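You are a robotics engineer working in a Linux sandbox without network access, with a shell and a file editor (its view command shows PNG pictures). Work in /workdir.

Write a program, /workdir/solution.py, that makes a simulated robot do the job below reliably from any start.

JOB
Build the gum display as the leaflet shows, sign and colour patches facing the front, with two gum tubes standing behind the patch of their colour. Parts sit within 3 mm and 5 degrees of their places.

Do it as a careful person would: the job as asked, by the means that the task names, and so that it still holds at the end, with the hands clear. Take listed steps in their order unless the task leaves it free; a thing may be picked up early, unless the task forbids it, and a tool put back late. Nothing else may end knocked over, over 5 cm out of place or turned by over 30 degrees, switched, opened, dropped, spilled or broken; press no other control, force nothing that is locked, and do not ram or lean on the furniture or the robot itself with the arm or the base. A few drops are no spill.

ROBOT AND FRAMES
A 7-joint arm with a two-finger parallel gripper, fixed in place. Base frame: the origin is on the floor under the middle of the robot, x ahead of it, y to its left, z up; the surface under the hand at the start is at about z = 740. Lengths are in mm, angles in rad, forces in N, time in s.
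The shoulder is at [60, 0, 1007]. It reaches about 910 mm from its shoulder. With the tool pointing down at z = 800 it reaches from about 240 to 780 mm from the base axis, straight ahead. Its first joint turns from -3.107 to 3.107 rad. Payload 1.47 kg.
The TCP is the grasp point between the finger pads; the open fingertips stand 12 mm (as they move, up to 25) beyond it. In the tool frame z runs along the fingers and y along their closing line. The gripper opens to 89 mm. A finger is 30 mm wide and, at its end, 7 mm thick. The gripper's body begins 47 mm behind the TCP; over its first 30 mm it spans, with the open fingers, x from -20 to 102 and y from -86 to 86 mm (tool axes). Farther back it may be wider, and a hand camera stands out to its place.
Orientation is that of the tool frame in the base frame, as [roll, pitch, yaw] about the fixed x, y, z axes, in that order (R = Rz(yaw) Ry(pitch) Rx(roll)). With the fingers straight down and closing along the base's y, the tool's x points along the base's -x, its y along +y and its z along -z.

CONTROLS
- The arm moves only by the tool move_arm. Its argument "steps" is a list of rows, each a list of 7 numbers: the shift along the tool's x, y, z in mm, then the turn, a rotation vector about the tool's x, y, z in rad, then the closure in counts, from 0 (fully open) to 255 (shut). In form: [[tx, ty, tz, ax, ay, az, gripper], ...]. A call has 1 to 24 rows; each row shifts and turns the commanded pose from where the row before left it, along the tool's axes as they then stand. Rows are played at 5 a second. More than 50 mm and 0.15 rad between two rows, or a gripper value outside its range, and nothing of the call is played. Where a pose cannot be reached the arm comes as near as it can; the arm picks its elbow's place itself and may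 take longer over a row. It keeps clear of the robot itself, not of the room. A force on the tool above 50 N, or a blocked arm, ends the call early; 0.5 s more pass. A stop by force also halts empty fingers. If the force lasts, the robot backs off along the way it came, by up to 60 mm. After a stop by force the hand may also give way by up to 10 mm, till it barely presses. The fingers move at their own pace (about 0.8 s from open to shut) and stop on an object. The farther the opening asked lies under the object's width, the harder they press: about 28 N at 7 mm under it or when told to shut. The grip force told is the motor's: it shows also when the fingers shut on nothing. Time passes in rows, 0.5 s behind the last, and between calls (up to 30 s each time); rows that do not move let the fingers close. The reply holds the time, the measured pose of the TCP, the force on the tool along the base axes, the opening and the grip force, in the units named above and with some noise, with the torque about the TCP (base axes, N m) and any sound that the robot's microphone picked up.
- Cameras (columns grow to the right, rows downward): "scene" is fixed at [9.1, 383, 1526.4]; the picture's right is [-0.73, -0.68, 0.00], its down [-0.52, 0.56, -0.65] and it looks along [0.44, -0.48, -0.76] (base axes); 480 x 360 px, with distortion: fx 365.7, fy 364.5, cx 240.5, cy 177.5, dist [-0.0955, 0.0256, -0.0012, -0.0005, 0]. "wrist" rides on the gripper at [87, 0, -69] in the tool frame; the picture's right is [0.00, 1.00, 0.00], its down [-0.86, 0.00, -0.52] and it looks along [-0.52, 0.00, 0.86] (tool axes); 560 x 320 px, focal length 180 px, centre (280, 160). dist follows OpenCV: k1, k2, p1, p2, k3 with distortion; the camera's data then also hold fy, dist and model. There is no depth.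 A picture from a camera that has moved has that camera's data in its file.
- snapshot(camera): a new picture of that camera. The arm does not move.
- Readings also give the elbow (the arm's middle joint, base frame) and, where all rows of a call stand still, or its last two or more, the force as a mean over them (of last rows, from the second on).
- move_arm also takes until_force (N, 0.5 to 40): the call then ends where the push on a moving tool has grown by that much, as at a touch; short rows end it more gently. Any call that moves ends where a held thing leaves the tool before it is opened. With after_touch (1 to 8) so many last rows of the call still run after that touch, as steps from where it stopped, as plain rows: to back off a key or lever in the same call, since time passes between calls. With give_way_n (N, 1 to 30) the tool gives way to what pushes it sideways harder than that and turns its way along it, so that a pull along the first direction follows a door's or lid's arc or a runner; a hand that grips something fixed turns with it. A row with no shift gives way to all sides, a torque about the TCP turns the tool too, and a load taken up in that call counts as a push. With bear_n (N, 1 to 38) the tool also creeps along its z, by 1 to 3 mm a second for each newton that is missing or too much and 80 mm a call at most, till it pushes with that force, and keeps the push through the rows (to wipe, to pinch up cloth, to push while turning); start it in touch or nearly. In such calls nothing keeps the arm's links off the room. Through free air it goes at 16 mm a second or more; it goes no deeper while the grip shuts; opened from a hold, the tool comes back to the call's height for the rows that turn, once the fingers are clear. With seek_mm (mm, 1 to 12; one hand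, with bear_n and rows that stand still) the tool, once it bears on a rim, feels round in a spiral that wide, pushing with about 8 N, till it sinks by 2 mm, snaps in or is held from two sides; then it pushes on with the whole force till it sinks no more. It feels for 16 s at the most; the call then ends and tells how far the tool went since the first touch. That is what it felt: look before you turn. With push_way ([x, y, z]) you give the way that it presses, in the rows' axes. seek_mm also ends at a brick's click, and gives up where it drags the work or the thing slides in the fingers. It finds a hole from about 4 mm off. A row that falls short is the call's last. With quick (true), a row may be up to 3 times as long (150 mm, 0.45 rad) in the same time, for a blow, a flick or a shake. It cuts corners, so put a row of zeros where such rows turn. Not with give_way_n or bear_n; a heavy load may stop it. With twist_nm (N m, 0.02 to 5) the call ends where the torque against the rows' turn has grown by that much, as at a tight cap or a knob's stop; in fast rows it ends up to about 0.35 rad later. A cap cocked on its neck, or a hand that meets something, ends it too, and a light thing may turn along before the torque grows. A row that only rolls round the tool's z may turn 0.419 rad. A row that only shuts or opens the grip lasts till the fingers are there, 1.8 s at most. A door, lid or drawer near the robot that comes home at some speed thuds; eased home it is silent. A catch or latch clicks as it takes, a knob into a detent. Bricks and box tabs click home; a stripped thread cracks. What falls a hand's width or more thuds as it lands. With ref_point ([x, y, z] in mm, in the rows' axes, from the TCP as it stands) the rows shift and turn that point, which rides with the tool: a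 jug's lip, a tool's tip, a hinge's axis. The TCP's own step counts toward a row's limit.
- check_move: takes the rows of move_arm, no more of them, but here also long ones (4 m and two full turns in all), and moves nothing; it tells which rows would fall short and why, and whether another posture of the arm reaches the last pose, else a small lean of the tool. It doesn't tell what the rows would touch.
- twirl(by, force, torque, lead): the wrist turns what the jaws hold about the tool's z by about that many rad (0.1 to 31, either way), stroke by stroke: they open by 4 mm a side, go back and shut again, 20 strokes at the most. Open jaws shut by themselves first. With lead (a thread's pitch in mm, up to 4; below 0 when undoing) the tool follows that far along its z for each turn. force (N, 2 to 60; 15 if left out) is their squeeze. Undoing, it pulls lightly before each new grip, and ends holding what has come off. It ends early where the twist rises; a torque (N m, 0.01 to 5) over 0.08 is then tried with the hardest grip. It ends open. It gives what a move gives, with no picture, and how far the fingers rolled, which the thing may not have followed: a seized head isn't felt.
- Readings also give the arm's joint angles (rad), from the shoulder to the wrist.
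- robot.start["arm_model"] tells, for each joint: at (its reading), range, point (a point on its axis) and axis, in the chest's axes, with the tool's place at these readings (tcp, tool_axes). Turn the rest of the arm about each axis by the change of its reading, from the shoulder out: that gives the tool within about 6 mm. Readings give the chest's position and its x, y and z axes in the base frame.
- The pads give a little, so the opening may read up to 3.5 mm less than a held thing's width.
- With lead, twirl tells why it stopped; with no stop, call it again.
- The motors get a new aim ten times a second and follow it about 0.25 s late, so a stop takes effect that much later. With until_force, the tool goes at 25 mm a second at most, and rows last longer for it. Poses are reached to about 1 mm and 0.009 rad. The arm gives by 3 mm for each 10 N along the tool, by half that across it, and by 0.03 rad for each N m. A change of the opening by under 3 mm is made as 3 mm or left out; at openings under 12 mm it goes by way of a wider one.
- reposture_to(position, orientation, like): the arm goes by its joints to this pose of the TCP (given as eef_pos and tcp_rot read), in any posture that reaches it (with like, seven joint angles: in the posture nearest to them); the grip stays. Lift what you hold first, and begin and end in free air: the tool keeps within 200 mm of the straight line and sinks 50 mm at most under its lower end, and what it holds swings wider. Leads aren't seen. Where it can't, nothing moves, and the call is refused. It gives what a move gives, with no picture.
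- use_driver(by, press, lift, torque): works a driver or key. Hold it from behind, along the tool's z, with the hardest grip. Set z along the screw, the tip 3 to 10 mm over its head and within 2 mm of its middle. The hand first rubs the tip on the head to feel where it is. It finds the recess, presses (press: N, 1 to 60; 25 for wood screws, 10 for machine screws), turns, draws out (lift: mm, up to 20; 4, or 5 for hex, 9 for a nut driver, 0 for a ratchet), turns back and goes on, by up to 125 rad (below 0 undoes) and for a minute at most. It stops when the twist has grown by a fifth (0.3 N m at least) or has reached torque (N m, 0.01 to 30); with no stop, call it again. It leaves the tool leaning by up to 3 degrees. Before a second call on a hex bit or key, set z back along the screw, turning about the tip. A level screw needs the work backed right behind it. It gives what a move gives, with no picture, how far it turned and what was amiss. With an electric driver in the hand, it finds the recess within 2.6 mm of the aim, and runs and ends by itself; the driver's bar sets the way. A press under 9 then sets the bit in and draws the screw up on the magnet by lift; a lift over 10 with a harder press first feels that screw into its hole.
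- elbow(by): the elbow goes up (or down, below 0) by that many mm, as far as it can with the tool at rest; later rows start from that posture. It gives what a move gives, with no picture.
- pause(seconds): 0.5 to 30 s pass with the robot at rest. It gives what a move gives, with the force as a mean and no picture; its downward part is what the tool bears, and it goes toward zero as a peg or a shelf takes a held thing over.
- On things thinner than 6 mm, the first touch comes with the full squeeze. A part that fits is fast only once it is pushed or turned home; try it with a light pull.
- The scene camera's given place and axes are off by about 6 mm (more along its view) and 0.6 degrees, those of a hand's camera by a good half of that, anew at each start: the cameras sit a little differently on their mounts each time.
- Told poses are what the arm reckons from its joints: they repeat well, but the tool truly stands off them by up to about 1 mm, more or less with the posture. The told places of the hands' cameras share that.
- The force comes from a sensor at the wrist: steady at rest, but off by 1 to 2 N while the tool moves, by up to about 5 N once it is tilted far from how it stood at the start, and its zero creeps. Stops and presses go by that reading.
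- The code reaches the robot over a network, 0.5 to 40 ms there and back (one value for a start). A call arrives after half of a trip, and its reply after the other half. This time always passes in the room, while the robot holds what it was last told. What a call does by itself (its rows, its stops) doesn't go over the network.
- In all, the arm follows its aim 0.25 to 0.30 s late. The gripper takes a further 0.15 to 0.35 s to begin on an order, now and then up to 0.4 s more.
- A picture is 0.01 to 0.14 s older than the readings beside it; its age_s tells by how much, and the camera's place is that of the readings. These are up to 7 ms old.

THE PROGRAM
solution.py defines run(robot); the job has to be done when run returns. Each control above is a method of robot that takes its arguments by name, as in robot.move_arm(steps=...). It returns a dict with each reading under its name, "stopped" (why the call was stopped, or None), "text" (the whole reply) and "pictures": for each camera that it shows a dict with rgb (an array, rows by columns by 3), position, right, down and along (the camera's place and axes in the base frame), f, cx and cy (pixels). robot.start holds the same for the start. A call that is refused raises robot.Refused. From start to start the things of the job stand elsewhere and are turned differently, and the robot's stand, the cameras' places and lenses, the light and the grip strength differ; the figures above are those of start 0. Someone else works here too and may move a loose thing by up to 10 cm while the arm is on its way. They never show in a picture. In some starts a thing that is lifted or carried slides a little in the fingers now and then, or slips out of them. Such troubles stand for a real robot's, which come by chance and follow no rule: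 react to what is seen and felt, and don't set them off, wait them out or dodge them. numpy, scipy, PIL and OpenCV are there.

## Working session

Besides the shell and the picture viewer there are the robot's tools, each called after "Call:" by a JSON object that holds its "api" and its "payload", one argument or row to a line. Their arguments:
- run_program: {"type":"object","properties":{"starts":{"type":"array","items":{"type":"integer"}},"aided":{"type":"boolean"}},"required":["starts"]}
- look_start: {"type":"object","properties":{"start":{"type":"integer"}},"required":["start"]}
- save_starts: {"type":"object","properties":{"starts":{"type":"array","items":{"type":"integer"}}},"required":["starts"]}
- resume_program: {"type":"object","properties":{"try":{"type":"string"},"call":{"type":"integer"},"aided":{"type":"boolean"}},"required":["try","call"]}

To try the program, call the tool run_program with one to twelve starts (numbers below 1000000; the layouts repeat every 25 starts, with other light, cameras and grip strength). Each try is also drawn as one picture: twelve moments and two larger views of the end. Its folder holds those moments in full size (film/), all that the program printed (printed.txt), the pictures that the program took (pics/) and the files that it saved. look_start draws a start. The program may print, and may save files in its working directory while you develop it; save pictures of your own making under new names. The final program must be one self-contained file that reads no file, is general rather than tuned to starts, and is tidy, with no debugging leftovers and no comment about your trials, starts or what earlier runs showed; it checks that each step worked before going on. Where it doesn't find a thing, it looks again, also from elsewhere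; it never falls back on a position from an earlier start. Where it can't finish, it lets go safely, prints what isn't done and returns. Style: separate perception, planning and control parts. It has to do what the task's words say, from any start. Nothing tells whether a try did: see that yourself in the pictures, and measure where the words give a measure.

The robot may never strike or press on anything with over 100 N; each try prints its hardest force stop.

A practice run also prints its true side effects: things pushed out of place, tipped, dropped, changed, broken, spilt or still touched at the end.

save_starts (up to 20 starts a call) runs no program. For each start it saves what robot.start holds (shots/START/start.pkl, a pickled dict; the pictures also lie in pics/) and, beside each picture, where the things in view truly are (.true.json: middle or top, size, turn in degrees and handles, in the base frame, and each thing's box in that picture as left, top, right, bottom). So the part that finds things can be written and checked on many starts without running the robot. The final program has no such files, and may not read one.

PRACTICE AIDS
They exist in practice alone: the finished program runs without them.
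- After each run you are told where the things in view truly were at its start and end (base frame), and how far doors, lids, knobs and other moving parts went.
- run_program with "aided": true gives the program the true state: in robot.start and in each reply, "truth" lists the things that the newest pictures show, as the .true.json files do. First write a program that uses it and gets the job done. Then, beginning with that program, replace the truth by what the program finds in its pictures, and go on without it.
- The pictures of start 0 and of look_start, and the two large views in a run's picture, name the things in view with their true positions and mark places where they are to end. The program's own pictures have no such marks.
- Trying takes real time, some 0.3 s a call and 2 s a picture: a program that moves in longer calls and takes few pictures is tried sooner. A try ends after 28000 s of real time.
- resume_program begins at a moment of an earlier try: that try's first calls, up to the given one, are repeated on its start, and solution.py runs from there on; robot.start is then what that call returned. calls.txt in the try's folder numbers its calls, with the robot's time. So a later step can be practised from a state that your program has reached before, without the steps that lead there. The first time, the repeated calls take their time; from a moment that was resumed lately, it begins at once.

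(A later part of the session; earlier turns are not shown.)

View /workdir/runs/060_start9/film.png

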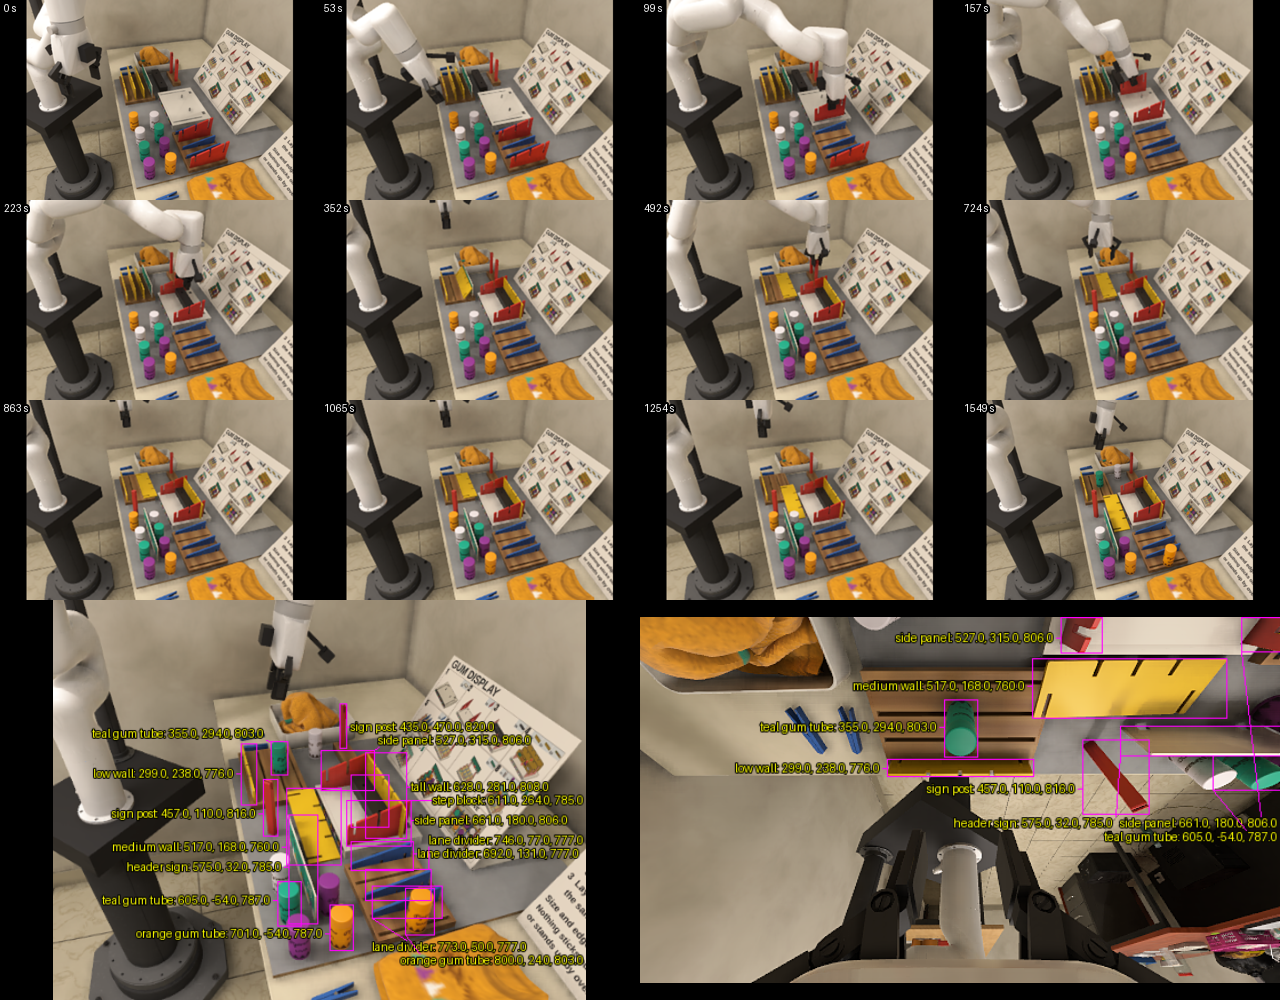

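```bash
cd /workdir && wc -l src/*.py && cat build.sh && cat tests.py && cat src/z_dev.py
```

```text
   516 src/a_model.py
   293 src/b_edges.py
   363 src/c_find.py
   559 src/d_plan.py
   182 src/e_arm.py
   299 src/f_bench.py
   482 src/g_job.py
   108 src/z_dev.py
  2802 total
#!/bin/bash
# dev build: full.py (with notes) -> solution.py ; "./build.sh final" strips the notes
cd /workdir; cat src/[a-g]_*.py > tmp/body.py
if [ "$1" = final ]; then grep -v '#DEV' tmp/body.py > solution.py; else cat tmp/body.py src/z_dev.py tests.py > full.py; cp full.py solution.py; fi
TESTS = []
RESUME = [('059_start9', 216, 2), ('059_start316', 173, 1)]


np.set_printoptions(precision=2, suppress=True, linewidth=200)
CALLS = [0]
KEPT = {}
SHARES = np.zeros(3)
LOG = []
TRUTH = [None]
def note(*items):
    LOG.append(" ".join(str(round(float(i), 2) if isinstance(i, (float, np.floating)) else i) for i in items))
class counted:
    def __init__(self, robot):
        self.robot = robot
        if RESUME: self.start = {**robot.start, "pictures": robot.snapshot(camera="wrist")["pictures"]}
    def __getattr__(self, name):
        thing = getattr(self.robot, name)
        if callable(thing) and name[0].islower():
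            def call(**kw):
                CALLS[0] += 1
                reply = thing(**kw)
                if name == "snapshot": TRUTH[0] = reply.get("truth")
                return reply
            return call
        return thing
def log_reading(arm):
    r = arm.reading
    if any(w in r["text"].lower() for w in ("heard", "thud", "sound", "click")): note("SOUND", CALLS[0], r["text"][-300:].replace("\n", " | "))
    if not r["stopped"] and "short" in r["text"]: note("   TEXT", CALLS[0], r["text"][:500].replace("\n", " | "))
    if r["stopped"]:
        why = r["stopped"].replace("the force on the tool changed by as much as was asked", "touch").split("; the commanded")[0]
        note("   stopped:", CALLS[0], why[:160], arm.tool[:3, 3], r["force"], arm.opening)
def keep(bench):
    note("   snap", CALLS[0])
    KEPT[CALLS[0]] = dict(tool=bench.arm.tool, mount=bench.mount, opening=bench.arm.opening, grey=bench.grey, display=bench.display, truth=TRUTH[0],
                          built=[(b.name, b.pose, b.sunk) for b in bench.built], loose=[(b.name, b.pose, b.sunk) for b in bench.loose],
                          racks=[(b.name, b.pose) for b in bench.racks], stray=bench.stray and (bench.stray.name, bench.stray.pose), held=bench.held and (bench.held.name, bench.held.pose))
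def dump():
    import pickle
    pickle.dump(KEPT, open("kept.pkl", "wb"))
    open("log.txt", "w").write("\n".join(LOG) + "\n")
class Done(Exception): pass
def dev_tests(job):
    arm, bench = job.arm, job.bench
    steps = building_steps() + stocking_steps(FLAVOURS)
    for name, point, roll, yaw in TESTS:
        step = next(s for s in steps if s.name == name)
        first = [True]
        def insert(step):
            if first[0]:
                first[0] = False
                frame = bench.display @ upright(np.array(point) - BASE_HEIGHT * Z, yaw) @ pose((0, 0, 0), turn(np.array(roll)))
                bench.travel(job.seat(frame))
                arm.open_to(FULL_OPENING); arm.rest(4)
                arm.grip_width = 0.0; raise Setback("TEST DROP")
            job.set_down(job.grasp.part.pose)
            bench.find_stray()
            raise Done()
        job.insert = insert
        try:
            job.take_step(step)
        except Done:
            print("RECOVERED", name, CALLS[0])
        except Trouble as trouble:
            print("FAILED", name, trouble, CALLS[0]); job.stand_down(); bench.stray = None
        dump()
class Done(Exception): pass
RESUME = None
def dev_resume(job):
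    import pickle
    here = job.arm.tool[:3, 3]
    run, call, count = RESUME if not isinstance(RESUME, list) else min(RESUME, key=lambda r: np.linalg.norm(pickle.load(open("/workdir/runs/%s/kept.pkl" % r[0], "rb"))[r[1] + 1]["tool"][:3, 3] - here))
    K = pickle.load(open("/workdir/runs/%s/kept.pkl" % run, "rb")); k = K[min([n for n in K if n > call] or [max(K)])]
    bench = job.bench; CALLS[0] = call
    bench.mount, bench.grey, bench.display = k["mount"], k["grey"], k["display"]
    bench.built = [Body(n, SHAPES[n], p, s) for n, p, s in k["built"]]
    bench.loose = [Body(n, SHAPES[n], p, s) for n, p, s in k["loose"]]
    names = {"panel": "side panel", "divider": "lane divider", "post": "sign post", "sign": "header sign", "wall": "low wall"}
    bench.racks = [rack_under(Body(names[n.split()[-1]], SHAPES[names[n.split()[-1]]], p), bench.mat) for n, p in k["racks"]]
    job.colours = list(FLAVOURS)
    if k["stray"]:
        bench.stray = Body(k["stray"][0], SHAPES[k["stray"][0]], k["stray"][1]); job.start_afresh()
    for step in (building_steps() + stocking_steps(FLAVOURS))[len(bench.built):][:count]:
        job.take_step(step)

FORCED = None
def dev_forced(job):
    arm, bench = job.arm, job.bench
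    rng = np.random.default_rng(int(arm.robot.start["pictures"]["wrist"]["rgb"].astype(int).sum()))
    chosen = list(FORCED) if isinstance(FORCED, list) else list(rng.choice(12, FORCED[0], replace=False)) + list(12 + rng.choice(8, FORCED[1], replace=False))
    take_step = job.take_step
    def limited(step):
        if isinstance(FORCED, list) and len(bench.built) > max(FORCED): raise Trouble("TEST OVER")
        take_step(step)
    job.take_step = limited
    original = job.hover
    def hover(goal, height):
        if len(bench.built) in chosen:
            chosen.remove(len(bench.built))
            path = arm.path(tuple(bench.way_to(arm.aim, shifted(job.seat(goal), (height + 22) * Z), bench.held)), 42.0)
            k = int(rng.integers(0, len(path) - 2)); first = max(0, k - 15)
            if first: arm.play(path[:first])
            rows, poses = arm.rows(path[first:k + 3])
            for row in rows[k - first:]: row[6] = closure_for(arm.grip_width + 8)
            arm.reading = arm.robot.move_arm(steps=rows); arm.aim = arm.tool; arm.grip_width = 0.0
            arm.rest(3)
            raise Setback("TEST DROP")
        return original(goal, height)
    job.hover = hover
```

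```bash
cd /workdir && cat src/a_model.py
```

```text
"""Builds the gum display of the leaflet and stocks it with gum tubes.

The file has five parts: geometry and the shapes of the kit, perception, planning, control,
and the job itself. Lengths are in mm, angles in rad; a pose is a 4 x 4 matrix.
"""
from contextlib import suppress
from dataclasses import dataclass, field, replace
from functools import cached_property, lru_cache
from itertools import combinations, islice, product

import cv2
import numpy as np
from scipy.ndimage import gaussian_filter, gaussian_filter1d, map_coordinates
from scipy.optimize import least_squares, linear_sum_assignment
from scipy.spatial import ConvexHull, cKDTree
from scipy.spatial.transform import Rotation

cv2.setNumThreads(1)


class Trouble(Exception):
    """The job cannot go on."""


class Missing(Trouble):
    """A part is nowhere to be found."""


class Setback(Trouble):
    """A step did not work out, but can be begun again."""


class Bump(Setback):
    """The arm has met something where free air was expected."""


class OutOfReach(Setback):
    """The arm has fallen short of a pose."""


# ======================================================================================
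# Geometry
# ======================================================================================

X, Y, Z = np.eye(3)
HALF_TURN = np.diag([-1.0, -1.0, 1.0, 1.0])


def turn(vector):
    return Rotation.from_rotvec(np.asarray(vector, float)).as_matrix()


def pose(position=(0, 0, 0), rotation=None):
    matrix = np.eye(4)
    matrix[:3, 3] = position
    if rotation is not None:
        matrix[:3, :3] = rotation
    return matrix


def upright(position, yaw):
    return pose(position, turn(Z * yaw))


def inverse(frame):
    return pose(-frame[:3, :3].T @ frame[:3, 3], frame[:3, :3].T)


def carry(frame, points):
    return np.asarray(points, float) @ frame[:3, :3].T + frame[:3, 3]


def shifted(frame, shift):
    return pose(frame[:3, 3] + shift, frame[:3, :3])


def swung(frame, pivot, vector):
    """The frame after a turn about a point, both given in the outer frame."""
    return pose(pivot, turn(vector)) @ pose(-pivot) @ frame


def nudged(frame, twist):
    """The frame after a shift and a turn along its own axes."""
    return frame @ pose(twist[:3], turn(twist[3:]))


def offset(frame, other):
    """The twist that takes frame to other, along the axes of frame."""
    step = inverse(frame) @ other
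    return np.r_[step[:3, 3], Rotation.from_matrix(step[:3, :3]).as_rotvec()]


def separation(frame, other):
    """How far apart two poses are, with 0.01 rad counted as 1 mm."""
    return np.linalg.norm(offset(frame, other) * np.repeat([1, 100], 3))


def bearing(vector):
    return np.arctan2(vector[1], vector[0])


def heading(frame):
    return bearing(frame[:3, 0])


def levelling(frame):
    """The least turn, as a vector, that makes one of the frame's axes vertical."""
    axis = frame[:3, np.abs(frame[2, :3]).argmax()]
    axis = axis * np.sign(axis[2])
    return unit(np.cross(axis, Z)) * np.arccos(min(axis[2], 1))


def wrapped(angle):
    return (angle + np.pi) % (2 * np.pi) - np.pi


def unit(vectors):
    return vectors / np.maximum(np.linalg.norm(vectors, axis=-1, keepdims=True), 1e-9)


def circle(radius, count, centre=(0, 0)):
    angles = 2 * np.pi * np.arange(count) / count
    return np.c_[np.cos(angles), np.sin(angles)] * radius + centre


def rectangle(x0, x1, y0, y1):
    return np.array([(x0, y0), (x1, y0), (x1, y1), (x0, y1)], float)


def extruded(outline, axis, level):
    """A flat outline as points in space, at the given level along the axis."""
    return np.insert(np.asarray(outline, float), axis, level, axis=1)


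def prism(outline, axis, low, high):
    return np.vstack([extruded(outline, axis, low), extruded(outline, axis, high)])


class Solid:
    """A convex body, held as its corners and its bounding planes."""

    def __init__(self, corners):
        self.corners = np.asarray(corners, float)
        planes = np.unique(np.round(ConvexHull(self.corners).equations, 5), axis=0)
        self.normals, self.levels = planes[:, :3], -planes[:, 3]

    def distance(self, points):
        """A lower bound of each point's distance from the solid; negative inside it."""
        return (points @ self.normals.T - self.levels).max(axis=1)

    def span(self, points, direction):
        """How far along the direction the line through each point enters and leaves the solid."""
        rate = self.normals @ direction
        rate = np.where(np.abs(rate) < 1e-6, 1e-6, rate)
        crossing = (self.levels - points @ self.normals.T) / rate
        return crossing[:, rate < 0].max(axis=1), crossing[:, rate > 0].min(axis=1)

    def blocks(self, eye, points, grow):
        """Which sight lines from the eye to the points cross the solid, grown by a margin."""
        gap = self.levels + grow - self.normals @ eye
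        rate = (points - eye) @ self.normals.T
        crossing = gap / np.where(np.abs(rate) < 1e-9, 1e-9, rate)
        enter = np.where(rate < 0, crossing, 0).max(axis=1)
        leave = np.where(rate >= 0, crossing, 1).min(axis=1)
        return np.maximum(enter, 0) < np.minimum(leave, 1)


class Shape:
    """A rigid thing: convex solids that fill it, and the edges that a camera may see."""

    SPACING = 1.25

    def __init__(self, colour=None, period=2 * np.pi):
        self.colour = colour
        self.period = period  # the turn about z after which its outline is the same; 0 if round
        self.solids = []
        self.edges = []

    def add_edge(self, start, end, face, other_face, kind="sharp"):
        """kind: 'sharp' has corners at its ends, 'arc' has none, 'round' shows only in profile."""
        self.edges.append((start, end, face, other_face, kind))

    def add_prism_edges(self, outline, axis, low, high, curved=False):
        """The edges of an anticlockwise outline that is drawn out along an axis."""
        along = np.eye(3)[axis]
        sides = np.roll(outline, -1, axis=0) - outline
        normals = extruded(unit(np.c_[sides[:, 1], -sides[:, 0]]), axis, 0)
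        lower, upper = extruded(outline, axis, low), extruded(outline, axis, high)
        for i, normal in enumerate(normals):
            j = (i + 1) % len(outline)
            blunt = normal @ normals[j] > 0.35 and max(abs(normal[2]), abs(normals[j][2])) > 0.9
            self.add_edge(lower[i], lower[j], -along, normal, "arc" if curved else "sharp")
            self.add_edge(upper[i], upper[j], along, normal, "arc" if curved else "sharp")
            self.add_edge(lower[j], upper[j], normal, normals[j], "round" if curved or blunt else "sharp")

    def add_opening(self, outline, height, curved=False):
        """The rim of a hole in a top face."""
        rim = extruded(outline, 2, height)
        for start, end in zip(rim, np.roll(rim, -1, axis=0)):
            self.add_edge(start, end, Z, Z, "arc" if curved else "sharp")

    @cached_property
    def hull(self):
        return Solid(np.vstack([solid.corners for solid in self.solids]))

    @cached_property
    def bounds(self):
        return self.hull.corners.min(axis=0), self.hull.corners.max(axis=0)

    @property
    def middle(self):
        return np.mean(self.bounds, axis=0)

    @property
    def size(self):
        return self.bounds[1] - self.bounds[0]

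    @property
    def thin(self):
        return self.size.min() <= THICKNESS

    def turned(self, vector):
        """The pose that turns the shape about its middle."""
        return swung(pose(), self.middle, vector)

    @cached_property
    def box(self):
        low, high = self.bounds
        return Solid(prism(rectangle(low[0], high[0], low[1], high[1]), 2, low[2], high[2]))

    @cached_property
    def samples(self):
        """Points along all edges, as a table of arrays."""
        rows = []
        for number, (start, end, face, other_face, kind) in enumerate(self.edges):
            length = np.linalg.norm(end - start)
            count = int(length / 2 / self.SPACING)
            if kind == "arc":
                number = -1 - round(start[2])
            for rank in range(-count, count + 1):
                along = rank * self.SPACING
                rows.append(((start + end) / 2 + along * (end - start) / length,
                             (end - start) / length, face, other_face, number, rank,
                             99.0 if kind == "arc" else length / 2 - abs(along), kind == "round"))
        names = "point tangent face other_face edge rank margin round".split()
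        return {name: np.array(column) for name, column in zip(names, zip(*rows))}

    @cached_property
    def crown(self):
        """Points round the top faces, the angles of their normals, and a point on top, mid-way."""
        table = self.samples
        faces = np.stack([table["face"], table["other_face"]])
        rows = np.flatnonzero((faces[..., 2].max(axis=0) > 0.9) & (np.abs(table["tangent"][:, 2]) < 0.4))
        rows = rows[table["point"][rows, 2] > self.top(table["point"][rows]) - 1]
        rows = rows[np.linspace(0, len(rows) - 1, min(len(rows), 80)).astype(int)]
        normals = np.arctan2(table["tangent"][rows, 0], -table["tangent"][rows, 1])
        spot = np.array([[4.5, 0, 0]] if self.bounds[1][0] > 5 else [[0, 9, 0]], float)
        return table["point"][rows], normals, spot[0] + Z * self.top(spot)

    def top(self, points):
        """The height of the hull's top over each of the points."""
        up = self.hull.normals[:, 2] > 0.5
        normals, levels = self.hull.normals[up], self.hull.levels[up]
        return ((levels - points[:, :2] @ normals[:, :2].T) / normals[:, 2]).min(axis=1)

    @cached_property
    def skin(self):
        """Points on the edges and across the faces of the solids, for clearance tests."""
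        clouds = []
        for solid in self.solids:
            pairs = np.array(np.triu_indices(len(solid.corners), 1)).T
            for start, end in solid.corners[pairs]:
                clouds.append(np.linspace(start, end, int(np.linalg.norm(end - start) / 3) + 2))
        cloud = np.vstack(clouds)
        depth = np.min([solid.distance(cloud) for solid in self.solids], axis=0)
        cloud = cloud[depth > -0.5]
        return cloud[np.unique(np.round(cloud / 2.5), axis=0, return_index=True)[1]]


@dataclass(eq=False)
class Body:
    """A shape at a pose. The lowest `sunk` mm of it are hidden in a rack."""
    name: str
    shape: Shape
    pose: np.ndarray
    sunk: float = -1.0

    @property
    def position(self):
        return self.pose[:3, 3]

    @property
    def kind(self):
        return self.name.split()[-1]

    @property
    def centre(self):
        return carry(self.pose, self.shape.middle)

    @property
    def corners(self):
        return carry(self.pose, self.shape.hull.corners)

    @property
    def stands(self):
        """Whether it is the right way up, if perhaps a little tilted."""
        return bool(self.pose[2, 2] > 0.98)

    @property
    def face(self):
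        """The upper one of the two normals of its broadest sides."""
        normal = self.pose[:3, self.shape.size.argmin()]
        return normal if normal[2] >= 0 else -normal

    @property
    def flat(self):
        """Whether it is a plate that lies on one of its faces."""
        return bool(self.shape.thin and self.face[2] > 0.995)

    @property
    def lengthwise(self):
        return self.pose[:3, self.shape.size.argmax()]

    def at(self, new_pose):
        return replace(self, pose=new_pose)


def moved(bodies, frame, new_frame):
    change = new_frame @ inverse(frame)
    return [body.at(change @ body.pose) for body in bodies]


def clearance(mover, bodies, shifts=((0, 0, 0),), reach=15):
    """The least gap, up to the reach, between a body and the others, when it is moved by each of the shifts."""
    back = inverse(mover.pose)
    cloud = np.vstack([carry(back @ body.pose, body.shape.skin) for body in bodies] + [np.full((1, 3), 999.0)])
    cloud = np.vstack([cloud - back[:3, :3] @ shift for shift in shifts])
    low, high = mover.shape.bounds
    cloud = cloud[((cloud > low - reach) & (cloud < high + reach)).all(axis=1)]
    return min(solid.distance(cloud).min(initial=reach) for solid in mover.shape.solids)


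# ======================================================================================
# The kit, as the leaflet shows it
#
# The display's frame lies on top of the base, midway between its two slots: x points to
# the back, y to the left, z up. A part's frame lies in the middle of its underside and is
# parallel to the display's frame once the part is in place.
# ======================================================================================

THICKNESS = 5.0
NOTCH = 5.6
CHAMFER = 1.5
BASE_HEIGHT = 22.0
BASE_FRONT, BASE_BACK, BASE_HALF_WIDTH = -72.0, 93.0, 113.7
SLOT_Y, SLOT_DEPTH = 95.0, 14.0
WALL_PITCH, LANE_PITCH = 48.0, 47.5
STEP_HEIGHT, DIVIDER_LEVEL = 28.0, 30.0
POST_X, POST_Y, POST_HEIGHT, SOCKET_DEPTH = 76.0, 75.0, 135.0, 14.0
FORK_DEPTH, SIGN_NOTCH = 18.0, 12.0
TUBE_RADIUS, TUBE_HEIGHT = 17.5, 76.0
RACK_FLOOR, RACK_DEPTH, POST_RACK_DEPTH = 4.0, 12.0, 18.0
LEVELS = np.array([0, RACK_FLOOR, RACK_FLOOR + RACK_DEPTH, BASE_HEIGHT, BASE_HEIGHT + STEP_HEIGHT])  # over the mat
LANES = LANE_PITCH * np.array([1.5, 0.5, -0.5, -1.5])
PATCH_HEIGHT = 23.0
FLAVOURS = ("teal", "orange", "purple", "white")


def notched_line(half_length, first, last, notches, width):
    """The upper or lower border of a plate; notches are pairs of place and inner level."""
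    def level(place):
        return np.interp(place, (-half_length, half_length), (first, last))

    line = [(-half_length, first)]
    for place, inner in notches:
        left, right = place - width / 2, place + width / 2
        bevel = CHAMFER * np.sign(inner - level(place))
        line += [(left - CHAMFER, level(left - CHAMFER)), (left, level(left) + bevel), (left, inner),
                 (right, inner), (right, level(right) + bevel), (right + CHAMFER, level(right + CHAMFER))]
    return np.array(line + [(half_length, last)], float)


def plate(colour, axis, length, heights, above=(), below=(), thickness=THICKNESS, notch=NOTCH):
    """An upright plate whose faces look along the axis, with notches from above and below."""
    top = notched_line(length / 2, *heights, above, notch)
    bottom = notched_line(length / 2, 0, 0, below, notch)
    shape = Shape(colour, np.pi if heights[0] == heights[1] else 2 * np.pi)
    shape.add_prism_edges(np.vstack([bottom, top[::-1]]), axis, -thickness / 2, thickness / 2)
    cuts = np.unique(np.r_[top[:, 0], bottom[:, 0]])
    for left, right in zip(cuts, cuts[1:]):
        strip = [(place, np.interp(place + inward, *line.T)) for line in (top, bottom)
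                 for place, inward in ((left, 1e-4), (right, -1e-4))]
        shape.solids.append(Solid(prism(strip, axis, -thickness / 2, thickness / 2)))
    return shape


def wall(height):
    return plate("yellow", 0, 216, (height, height),
                 above=[(lane * LANE_PITCH, (height + 30) / 2) for lane in (-1, 0, 1)],
                 below=[(side * SLOT_Y, height / 2) for side in (-1, 1)])


def base_plate():
    shape = Shape("white")
    outline = rectangle(BASE_FRONT, BASE_BACK, -BASE_HALF_WIDTH, BASE_HALF_WIDTH)
    shape.solids.append(Solid(prism(outline, 2, -BASE_HEIGHT, 0)))
    shape.add_opening(outline, 0)
    for side in (-1, 1):
        slot, socket = side * SLOT_Y, side * POST_Y
        shape.add_opening(rectangle(-62.3, 62.3, slot - NOTCH / 2, slot + NOTCH / 2), 0)
        shape.add_opening(rectangle(POST_X - 6.3, POST_X + 6.3, socket - 8.3, socket + 8.3), 0)
    return shape


def step_block():
    shape = Shape("black", np.pi)
    outline = rectangle(-19, 19, -88, 88)
    shape.solids.append(Solid(prism(outline, 2, 0, STEP_HEIGHT)))
    shape.add_prism_edges(outline, 2, 0, STEP_HEIGHT)
    for side in (-1, 1):
        shape.add_opening(circle(4.3, 12, (0, side * LANE_PITCH)), STEP_HEIGHT, curved=True)
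    return shape


def gum_tube(colour):
    shape = Shape(colour, 0)
    shape.solids.append(Solid(prism(circle(TUBE_RADIUS - 0.2, 12), 2, 0, TUBE_HEIGHT)))
    shape.add_prism_edges(circle(TUBE_RADIUS, 40), 2, 0, TUBE_HEIGHT, curved=True)
    return shape


BASE = base_plate()
BASE_TURNED = BASE.turned(np.pi * Z)  # the other pose in which the base has the same outline
SHAPES = {
    "side panel": plate("red", 1, 124, (60, 98), above=[(-WALL_PITCH, 35), (0, 44), (WALL_PITCH, 49)]),
    "step block": step_block(),
    "tall wall": wall(74),
    "medium wall": wall(64),
    "low wall": wall(46),
    "lane divider": plate("blue", 1, 120, (24, 48), below=[(-WALL_PITCH, 8), (0, 17), (WALL_PITCH, 22)]),
    "sign post": plate("red", 1, 12, (POST_HEIGHT, POST_HEIGHT), above=[(0, POST_HEIGHT - FORK_DEPTH)],
                       thickness=16, notch=3.6),
    "header sign": plate("white", 0, 210, (72, 72), below=[(-POST_Y, SIGN_NOTCH), (POST_Y, SIGN_NOTCH)],
                         thickness=3, notch=16.6),
    **{f"{colour} gum tube": gum_tube(colour) for colour in FLAVOURS},
}


def before_leaflet(points, display):
    """Which of the points lie in front of the leaflet, which leans back behind the display."""
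    local = carry(inverse(display), points)
    return local[..., 0] < 145 + 0.5 * (local[..., 2] + BASE_HEIGHT)


def footing(name):
    """How high a waiting part stands over the mat, and how much of it its rack hides."""
    if name.endswith(("tube", "block")):
        return 0.0, 1.0
    return RACK_FLOOR, 1 + (POST_RACK_DEPTH if name == "sign post" else RACK_DEPTH)


def rack_under(part, mat):
    """The piece of rack round the foot of a waiting part."""
    (left, near, _), (right, far, _) = part.shape.bounds
    shape = Shape()
    outline = rectangle(left - 17, right + 17, near - 17, far + 17)
    shape.solids.append(Solid(prism(outline, 2, -RACK_FLOOR, footing(part.name)[1] - 1)))
    return Body(f"rack of a {part.kind}", shape, upright((*part.position[:2], mat + RACK_FLOOR), heading(part.pose)))


# ======================================================================================
# The hand, in the tool's frame
# ======================================================================================

FULL_OPENING = 88.8
LINK = 55.0
PAD = np.array([(x, 0, -z) for x in range(-15, 16) for z in range(36)])  # from the middle of the fingertips


def link_angle(opening):
    return np.arcsin((opening / 2 - 8.95) / LINK)


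def fingertip(opening):
    """How far the fingertips stand beyond the TCP: they swing on parallel links."""
    return LINK * np.cos(link_angle(opening)) - 30.0


@lru_cache(maxsize=None)
def hand_shape(opening, wedged):
    """The hand as it shows or, for keeping clear of things, with each stepped finger filled out to a wedge."""
    shape = Shape()
    tip, inner, swing = fingertip(opening), opening / 2, link_angle(opening)
    pivot = np.array([35.0, -91.0])
    joint = pivot + LINK * np.array([np.sin(swing), np.cos(swing)])
    elbow = pivot + 49.8 * np.array([np.sin(swing + 0.383), np.cos(swing + 0.383)])
    pieces = [(rectangle(inner, inner + 7, tip - 8, tip), 15),
              (rectangle(inner, inner + 11.5, tip - 40, tip - 8), 16),
              ([(inner, tip - 40), (inner + 19, tip - 40), (inner + 33, tip - 56),
                (inner + 33, tip - 68), (inner, tip - 68)], 17),
              ([(inner, tip - 68), (inner + 22, tip - 68), (30, -76), (10, -76)], 18),
              (np.vstack([circle(7.5, 6, corner) for corner in (pivot, elbow, joint)]), 8)]
    pieces = [prism(outline, 0, -half_width, half_width) for outline, half_width in pieces]
    if wedged:
        pieces[:3] = [np.vstack(pieces[:3])]
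    shape.solids += [Solid(corners * (1, side, 1)) for corners in pieces for side in (-1, 1)]
    housing = np.vstack([extruded(rectangle(-26, 26, -51, 51), 2, -66), extruded(circle(44, 8), 2, -150)])
    wrist = prism(circle(48, 8), 2, -260, -150)
    electronics = prism(rectangle(-58, -30, -19, 19), 2, -130, -77)
    camera = prism([(30, -130), (110, -90), (103, -60), (75, -66), (30, -110)], 1, -20, 20)
    shape.solids += [Solid(corners) for corners in (housing, wrist, electronics, camera)]
    return shape


def hand(tool, opening, wedged=True):
    return Body("hand", hand_shape(int(round(opening)), wedged), tool)
```

```bash
cd /workdir && cat src/g_job.py
```

```text
# ======================================================================================
# The job: handling the parts
# ======================================================================================

class Job:
    """Takes the leaflet's steps in their order."""

    def __init__(self, robot):
        self.arm = Arm(robot)
        self.bench = Bench(robot, self.arm)
        self.colours = None     # of the low wall's patches, from left to right
        self.grasp = None       # the latest one, with the part where it was taken from
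        self.grip_view = None   # of the held part as it was gripped
        self.gripped = None     # the held part as it was gripped, in the tool's frame
        self.slide = 0.0        # how far it has slid down since
        self.misses = []        # the tool's poses at grasps that have failed in this step
        self.set_aside = []     # the places to which things were moved out of the way in this step
        self.blocked = []       # the poses at which a thing could not be put down

    def run(self):
        bench = self.bench
        if RESUME: return dev_resume(self)  #DEV
        self.arm.unwind()
        bench.find_display()
        bench.survey_bench()
        if TESTS: return dev_tests(self)  #DEV
        if FORCED: dev_forced(self)  #DEV
        for step in building_steps():
            self.take_step(step)
        stocking = stocking_steps(self.colours)
        for step in stocking:
            try:
                self.take_step(step)
            except Missing as missing:
                print(f"{step.name}: {missing}")
        for step in stocking:  # a tube may have been nudged while its neighbours went in
            if step.body in bench.built:
                bench.built.remove(step.body)
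                bench.loose.append(step.body.at(bench.display @ step.goal))
                self.take_step(step)

    def take_step(self, step):
        note("=====", step.name, np.array(step.place), "call", CALLS[0])  #DEV
        self.misses, self.set_aside, setbacks = [], [], []
        while len(setbacks) < 14 and sum(isinstance(setback, Bump) for setback in setbacks) < 3:
            try:
                if setbacks:
                    self.start_afresh()
                self.try_step(step)
                return
            except Setback as setback:
                print(f"{step.name}: {setback}")
                note("SETBACK", setback)  #DEV
                setbacks.append(setback)
        raise Trouble(f"the {step.name} could not be put in place")

    def start_afresh(self):
        """After a setback: frees the hand, takes it up, and looks for what has left it."""
        arm, bench = self.arm, self.bench
        if bench.held and arm.grip_width:
            self.set_down()
        elif bench.held:
            note("DROPPED at", arm.tool[:3, 3], "from", self.grasp.part.position)  #DEV
            part = bench.held.at(arm.tool @ bench.held.pose)
            bench.held, bench.stray = None, part.at(shifted(part.pose, Z * (bench.mat - part.corners[:, 2].min())))
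            arm.shift(40 * Z, 10, force=10)
        arm.unwind()
        bench.find_stray()

    def try_step(self, step):
        bench = self.bench
        part = bench.find(step.name, carry(bench.display, step.place))
        if step.holds(part, bench.display):
            bench.loose.remove(part)
            bench.stray = part
            home = abs(part.position[2] - carry(bench.display, step.place)[2]) < 1.5
        else:
            self.pick(part, step)
            home = self.insert(step)
        self.check(step, home)
        bench.stray = None
        bench.built.append(step.body)

    # Picking up

    def untried(self, tool):
        return all(separation(tool, miss) > 12 for miss in self.misses)

    def first_reachable(self, part, moves, entry):
        """The first of the pairs of a grasp and a goal that the arm can carry out, or None."""
        @lru_cache(maxsize=None)
        def worth_trying(grasp):
            return self.untried(grasp.tool) and self.arm.reaches(grasp.above, grasp.tool)

        for grasp, goal in islice((move for move in islice(moves, 3000) if worth_trying(move[0])), 100):
            seat, held = goal @ grasp.hold, grasp.part.at(inverse(grasp.hold))
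            carrying = self.bench.way_to(grasp.tool, shifted(seat, Z * (entry + 30)), held, but=part)
            if self.arm.reaches(grasp.above, grasp.tool, *carrying, seat):
                note("grasp", CALLS[0], grasp.hold[:3, 3], "width", grasp.width, "from", grasp.tool[:3, 2], "to", seat[:3, 2], goal[:3, 2], getattr(grasp, "rooms", ""))  #DEV
                return grasp, goal
        return None

    def face_front(self, part):
        """Reads a standing part's print, if it has one, and turns its frame to suit; False if it can't be read."""
        if part.name == "low wall":
            self.colours = self.bench.read_front(part, PATCH_HEIGHT, read_patches)
            return bool(self.colours)
        if part.kind == "sign":
            reading = self.bench.read_front(part, 45, read_print)
            if reading == "inverted":
                part.pose = part.pose @ part.shape.turned(np.pi * X)
            return reading == "upright"
        return True

    def take_for(self, step, part):
        """Takes a standing part in a way that suits its place; False if that can't be done."""
        bench = self.bench
        if not (part.stands and self.face_front(part)):
            return False
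        moves = roomy_moves(part, GRIPS[part.kind], bench.display @ step.goal, bench.obstacles(part), bench.mount)
        if move := self.first_reachable(part, moves, step.entry):
            self.take(part, move[0])
        return bool(move)

    def pick(self, part, step):
        """Takes the part or, if it is hemmed in, its twin; where neither can be done, moves it or a neighbour."""
        bench = self.bench
        if self.take_for(step, part):
            return
        self.arm.unwind()
        if part.flat and self.tip_up(part) or self.move_aside(part) or self.tip_up(part):
            raise Setback("it had to be moved before it could be taken the right way")
        twins = [body for body in bench.loose if body.name == part.name and body is not part]
        if not over_base(part, bench.display) and any(self.take_for(step, twin) for twin in twins):
            return
        if self.make_room(part):
            raise Setback("room had to be made round it")
        raise Trouble(f"the hand has no room to take the {part.name}")

    def free_places(self, part):
        """Where the part may be put down; one that has been set aside already is not put down just as it lies."""
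        places = resting_poses(part, self.bench.racks, self.bench.things(part), self.bench.display)
        return [(cost, goal) for cost, goal in places if (cost < AS_IT_LIES or not self.was_set_aside(part))
                and all(np.linalg.norm((goal - other)[:3, 3]) > 15 for other in self.blocked)]

    def was_set_aside(self, part):
        return any(np.linalg.norm(part.position - place) < 15 for place in self.set_aside)

    def make_room(self, part):
        """Takes a neighbour away or pushes the part along, first where that is sure to help; False if nothing is left."""
        bench, display = self.bench, self.bench.display
        goals, others = self.free_places(part), bench.obstacles(part)
        gaps = {body: clearance(part, [body], reach=160) for body in nearby(bench.loose, part.centre, 160)
                if body is not part and not self.was_set_aside(body)}
        neighbours, pushes = sorted(gaps, key=gaps.get), list(shoves(part, others, display))
        return (any(self.move_aside(body, part) for body in blockers(part, goals, neighbours, others, display))
                or any(self.shove(part, ways) for ways in pushes if within_grasp(ways[0].outcome, goals, others, display))
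                or any(self.move_aside(body, part) for body in neighbours if gaps[body] < 60)
                or any(self.shove(part, ways) for ways in reversed(pushes)))

    def reach_down(self, part, tool):
        """Brings the shut fingers down by a part that is to be pushed, just clear of what lies under them."""
        arm, bench = self.arm, self.bench
        arm.closure = SHUT
        bench.travel(poised(tool, part))
        bench.loose.remove(part)
        bench.stray = part
        if arm.feel(shifted(tool, 10 * Z), stride=4):
            arm.feel(shifted(tool, -2 * Z), stride=1, force=3)
        note("   floor", (arm.tool - tool)[2, 3], arm.reading["force"])  #DEV
        arm.play([shifted(arm.aim, Z)] * 3)

    def shove(self, part, ways):
        """Moves the part in the first of the ways that is in reach and has not been tried; False if there is none."""
        arm = self.arm
        push = next((push for push in ways if self.untried(shifted(push.tool, push.shift))
                     and arm.reaches(poised(push.tool, part), push.tool, shifted(push.tool, push.shift))), None)
        if not push:
            return False
        self.misses.append(shifted(push.tool, push.shift))
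        note("SHOVE", push.shift @ self.bench.display[:3, :3], CALLS[0])  #DEV
        self.reach_down(part, push.tool)
        if arm.shift(push.shift, 4, force=6):
            self.bench.stray = push.outcome
        arm.shift(-4 * unit(push.shift), force=10)
        arm.shift(50 * Z, 5, force=10)
        return True

    def tip_up(self, part):
        """Stands up a plate that lies flat or leans before a firm side; False if it doesn't lie so."""
        arm, bench = self.arm, self.bench
        tipping = next((tipping for tipping in tippings(part, bench.obstacles(part), bench.display)
                        if self.untried(tipping.tool) and arm.reaches(poised(tipping.tool, part), tipping.tool)), None)
        if not tipping:
            return False
        self.misses.append(tipping.tool)
        note("TIP", tipping.way @ bench.display[:3, :3], tipping.radius, CALLS[0])  #DEV
        self.reach_down(part, tipping.tool)
        if not arm.shift((tipping.run + 12) * tipping.way, 1, force=6 if tipping.radius else 4):
            note("   wall", (arm.tool - tipping.tool)[:3, 3] @ tipping.way - tipping.run, arm.reading["force"])  #DEV
            bench.stray = tipping.outcome
            if tipping.radius:
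                self.lead_up(tipping)
            else:
                arm.shift(-4 * tipping.way, 1, force=10)
        arm.shift(25 * Z, 4, force=15)
        return True

    def lead_up(self, tipping):
        """Leads the top edge of a plate along its arc, pressing it towards the foot all the way."""
        arm = self.arm
        origin = arm.tool[:3, 3]  #DEV
        arm.bear([arm.aim] * 4, tipping.way, 6)
        for angles in np.linspace(0, 1.5, 7)[:-1, None] + np.linspace(0, 0.25, int(tipping.radius / 6) + 2):
            path = [shifted(arm.aim, tipping.shift(angle) - tipping.shift(angles[0])) for angle in angles[1:]]
            arm.bear(path, -tipping.outward(angles.mean()), 6)
            note("   arc", angles[-1], np.array([tipping.way, Z]) @ (arm.tool[:3, 3] - origin - tipping.shift(angles[-1])), np.array([tipping.way, Z]) @ arm.reading["force"], arm.reading["text"][-120:].split("]]")[-1])  #DEV

    def move_aside(self, part, wanted=None):
        """Sets the part down at a free place, upright if it can; away from a wanted part and the base, if one is given."""
        bench, goals = self.bench, self.free_places(part)
        if wanted:
            goals = [(cost - clearance(bench.assembly()[0], [part.at(goal)], reach=150) / 50, goal) for cost, goal in goals
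                     if clearance(wanted, [part.at(goal)], reach=70) == 70]
        move = self.first_reachable(part, homeward_moves(part, goals, bench.obstacles(part), bench.display), 20)
        if move:
            self.take(part, move[0])
            self.set_down(move[1])
            self.set_aside.append(move[1][:3, 3])
        return bool(move)

    def take(self, part, grasp):
        """Takes a last look at the part, grips it, sees how the fingers hold it, and lifts it."""
        arm, bench = self.arm, self.bench
        arm.closure = closure_for(grasp.opening)
        bench.travel(grasp.above)
        part.pose = grasp.part.pose @ grasp.slouch
        if not bench.confirm(part):
            raise Setback("things have been moved")
        bench.loose.remove(part)
        bench.stray = part
        self.grasp = grasp = replace(grasp, part=part.at(part.pose @ inverse(grasp.slouch)))
        self.misses.append(grasp.tool)
        arm.feel(shifted(grasp.above, -11 * way_out(grasp.tool)), grasp.tool, stride=4, force=6)
        arm.rest()
        note("   at grasp", offset(grasp.tool, arm.tool) * [1, 1, 1, 1e3, 1e3, 1e3])  #DEV
        if arm.tool[2, 3] > grasp.tool[2, 3] + 4 or not arm.grip(grasp.width):
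            self.let_go(grasp.opening)
            raise Setback("the fingers did not close on it")
        along_pads = offset(grasp.tool, arm.tool) * (1, 0, 1, 0, 1, 0)
        held = replace(part, pose=inverse(nudged(grasp.hold, along_pads)), sunk=part.sunk + 2 * part.stands)
        bench.stray, self.grip_view, self.slide = None, bench.snap(), 0.0
        bench.held = self.gripped = replace(bench.sight_held(self.grip_view, held, 1.0), sunk=-1)
        if not arm.shift(26 * way_out(arm.aim), 4, force=15):
            arm.feel(grasp.tool)
            self.let_go(grasp.opening)
            raise Setback("it did not come free")
        self.misses.pop()

    def let_go(self, opening):
        """Opens the fingers and takes the hand up, gently till the fingertips are over the part."""
        arm, bench = self.arm, self.bench
        if bench.held:
            bench.held, bench.stray = None, bench.held.at(arm.tool @ bench.held.pose)
        arm.open_to(opening)
        direction = way_out(arm.aim)
        rise = bench.stray.corners[:, 2].max() + 2 - hand(arm.tool, opening).corners[:, 2].min()
        arm.shift(direction * max(rise, 5) / direction[2], 5, force=10)
        arm.move(shifted(arm.aim, 22 * Z))

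    # Putting down

    def follow_slide(self, view):
        """Brings the held part's pose up to date; True if it has slid in the fingers since the last look."""
        slide = slide_between(self.grip_view, view, self.gripped) if self.grasp.part.stands else 0.0
        if abs(slide - self.slide) < 1.5:
            return False
        self.slide = slide
        self.bench.held = self.gripped.at(shifted(self.gripped.pose, -slide * self.grip_view.hand.pose[2, :3]))
        return True

    def seat(self, goal):
        """The tool's pose when the held part is at the goal."""
        return goal @ inverse(self.bench.held.pose)

    def gap(self, goal):
        return self.arm.tool[2, 3] - self.seat(goal)[2, 3]

    def hover(self, goal, height):
        """Carries the held part to a height over its goal, and gives the view from there."""
        self.bench.travel(shifted(self.seat(goal), (height + 22) * Z))
        for _ in range(3):
            self.arm.feel(shifted(self.seat(goal), height * Z), stride=4)
            self.arm.rest()
            view = self.bench.snap()
            if not self.follow_slide(view):
                break
        return view

    def line_up(self, target):
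        """Takes the held part exactly to where it is when the tool is at the target."""
        if self.arm.feel(target):
            self.arm.rest()
            self.arm.line_up(target, feet(self.bench.held, target))

    def start_in_slot(self, seat, depth):
        """Dips one end of a plate into its slot, slides it to the slot's end and lets the other end follow.

        An end that comes down on the rim is tried again a little to either side. False if that doesn't help."""
        arm, (middle, side) = self.arm, foot_line(self.bench.held, seat)
        along, length = unit(side), np.linalg.norm(side)
        tilted = swung(seat, middle, np.cross(Z, along) * 5 / length)
        swings = np.outer((0, 1.1, -1.1, 2.2, -2.2, 0), Z / length)
        for swing in swings:
            self.line_up(shifted(swung(tilted, middle - side / 2, swing), Z * (depth + 6.5) - 2.5 * along))
            entered = arm.shift(-14 * Z, 0.7, force=3)
            note("   dipped", offset(seat, arm.tool) * [1, 1, 1, 1e3, 1e3, 1e3], arm.reading["force"], arm.reading["torque"])  #DEV
            if entered or arm.shift(1.5 * Z, force=15) and arm.snug_up(along, 8):
                break
        snug = arm.aim
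        for swing in swings[:-1]:
            if not entered:
                arm.feel(swung(snug, middle + side / 2, swing), force=15)
                entered = arm.shift(-5.5 * Z, 1, force=3) or snug[2, 3] - arm.tool[2, 3] > 4
                note("   entered", offset(seat, arm.tool) * [1, 1, 1, 1e3, 1e3, 1e3], arm.reading["force"], arm.reading["torque"])  #DEV
        if entered:
            arm.feel(shifted(arm.aim @ inverse(tilted) @ seat, -0.7 * along - 2 * Z), stride=0.7, force=8)
        return entered

    def find_notches(self, along):
        """Tries a plate that has come to rest early a little to either side, in case its notches have missed."""
        arm = self.arm
        raised = shifted(arm.aim, 3 * Z)
        for side in (1.6, -1.6, 3.2, -3.2, 0):
            arm.shift(Z * (raised[2, 3] - arm.aim[2, 3]), force=15)
            arm.feel(shifted(raised, side * along), stride=1)
            sank = arm.shift(-8 * Z, 1)
            note("   NOTCH", side, sank, arm.tool[:3, 3] - raised[:3, 3])  #DEV
            if sank:
                arm.shift(-SIGN_NOTCH * Z, force=8)
                return

    def lower(self, goal, step):
        """Lowers the held part to its goal, feeling for the way in where it is caught; gives the height left."""
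        arm, seat = self.arm, self.seat(goal)
        if not step.slot or np.linalg.norm(foot_line(self.bench.held, seat)[1]) < 100:
            self.line_up(shifted(seat, Z * (step.entry + 4)))
        elif not self.start_in_slot(seat, step.entry):
            return step.entry
        arm.shift(-(self.gap(goal) + self.slide + 6) * Z, force=4 if step.play else 8)
        note("   gap", self.gap(goal), arm.reading["force"], offset(seat, arm.tool) * [1, 1, 1, 1e3, 1e3, 1e3])  #DEV
        if step.body.kind == "sign" and step.entry > FORK_DEPTH and self.gap(goal) > SIGN_NOTCH - 3:
            self.find_notches(goal[:3, 1])
        if self.gap(goal) > step.shortfall:
            self.follow_slide(self.bench.snap())
        before = np.inf
        while step.shortfall < self.gap(goal) < before - 1.5 and not step.play:
            before = self.gap(goal)
            arm.seek()
            note("   SEEK gap", self.gap(goal), arm.reading["force"], offset(seat, arm.tool) * [1, 1, 1, 1e3, 1e3, 1e3])  #DEV
            if np.linalg.norm((arm.tool - seat)[:2, 3]) > 4.5:
                break
        return self.gap(goal)

    def bring_down(self, goal):
        """Brings the held part to rest at a goal outside the display; False if something is in the way."""
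        part = self.bench.held.at(goal)
        if abs(part.corners[:, 2].min() - self.bench.mat - RACK_FLOOR) < 2:
            step = Step(part.name, (0, 0, 0), footing(part.name)[1], slot=True)
        else:
            step = Step(part.name, (0, 0, 0), 3, play=3, shortfall=20)
        for _ in range(3 if step.slot else 1):
            view = self.hover(goal, step.entry + 10)
            self.bench.held = self.bench.sight_held(view, self.bench.held, 0.01 if self.slide else 0.2)
            if self.lower(goal, step) < step.shortfall:
                return True
        return False

    def set_down(self, goal=None):
        """Puts the held part down at the goal or, failing that, where it was taken from, and lets go."""
        if goal is None or not self.bring_down(goal):
            self.blocked += [goal] * (goal is not None)
            self.bring_down(self.grasp.part.pose)
        self.let_go(self.grasp.opening)

    def insert(self, step):
        """Puts the held part in its place and lets go; False if it may not have gone all the way down."""
        arm, bench = self.arm, self.bench
        for _ in range(3):
            view = self.hover(bench.display @ step.goal, step.entry + 8)
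            if not bench.track(view, step.mouth):
                if not bench.find_display_again():
                    raise Setback("the display was not found again")
                continue
            bench.held = bench.sight_held(view, bench.held, 0.01 if self.slide else 0.2)
            gap = self.lower(bench.display @ step.goal, step)
            if gap < step.shortfall:
                self.let_go(self.grasp.release)
                return bool(step.play) or abs(gap) < 2.5 and not self.slide
            arm.shift(Z * max(view.hand.pose[2, 3] - arm.aim[2, 3], 3), 3, force=15)
        raise Setback("it does not go in")

    # Checking

    def check(self, step, home):
        """Makes sure that a part that was let go sits in its place, by sight and, in doubt, by touch."""
        for _ in range(4):
            seen, miss = self.bench.sight_placed(step)
            if not (seen and home) and not self.press_home():
                raise Setback("it does not sit in its place")
            if not seen or np.linalg.norm(miss) < 1.3 or not self.set_right(step, miss):
                return
            home = True

    def grasp_in_place(self, style):
        """A grasp in that style on the part that was let go, as it stands in its place; None if there is none."""
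        part = self.bench.stray
        grasps = grasps_in_place(part, replace(GRIPS[part.kind], **style), self.bench.obstacles(part))
        return next((grasp for grasp in grasps if self.arm.reaches(grasp.above, grasp.tool)), None)

    def press_home(self):
        """Presses on the top of the part that was let go; False if the top isn't where it belongs."""
        arm, bench, grasp = self.arm, self.bench, self.grasp_in_place(TOUCHING)
        if not grasp:
            return False
        arm.closure = SHUT
        bench.travel(grasp.above)
        touched = not arm.feel(shifted(grasp.tool, -8 * Z), force=6)
        excess = clearance(hand(arm.tool, 0), [bench.stray], reach=60)
        note("   PRESS", touched, excess)  #DEV
        arm.move(grasp.above)
        if touched and excess > 2.5:
            bench.stray = bench.stray.at(shifted(bench.stray.pose, excess * Z))
        return touched and abs(excess) < 2.5

    def set_right(self, step, miss):
        """Moves a part that stands beside its place by that miss; False if the hand has no room for it."""
        arm, bench, grasp = self.arm, self.bench, self.grasp_in_place(SHALLOW if step.play else {})
        note("   SET RIGHT", miss, bool(grasp))  #DEV
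        if not grasp:
            return False
        start = shifted(grasp.tool, bench.display[:3, :2] @ miss)
        arm.closure = closure_for(grasp.opening)
        bench.travel(shifted(start, Z * (grasp.depth + 12)))
        if arm.feel(start) and arm.grip(grasp.width):
            end = shifted(nudged(grasp.tool, offset(start, arm.tool) * (1, 0, 1, 0, 1, 0)), 3 * Z)
            arm.feel(shifted(start, 3 * Z), end, stride=1.5, force=15)
            arm.rest()
            arm.line_up(end, [(0, 0, fingertip(grasp.width))])
            note("   shifted", offset(end, arm.tool) * [1, 1, 1, 1e3, 1e3, 1e3])  #DEV
            arm.shift(-4.5 * Z, 1, force=3)
        self.let_go(grasp.release)
        return True

    def stand_down(self):
        """Puts back what the fingers still hold, or else sets it down under the hand, and takes the hand clear."""
        with suppress(Trouble):
            if self.bench.held and self.arm.grip_width:
                self.set_down()
        with suppress(Trouble):
            if self.arm.grip_width:
                self.arm.shift(-300 * Z, 5)
                self.let_go(self.grasp.opening)
        with suppress(Trouble):
            self.arm.shift(100 * Z, 20, force=10)


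def run(robot):
    robot = counted(robot)  #DEV
    job = Job(robot)
    try:
        job.run()
    except Trouble as trouble:
        print(f"Stopped: {trouble}.")
    finally:
        dump()  #DEV
        job.stand_down()
        dump()  #DEV
        left = kit_without(job.bench.built)
        print(f"Not in place: {', '.join(left)}." if left else "The display is built and stocked.")
```

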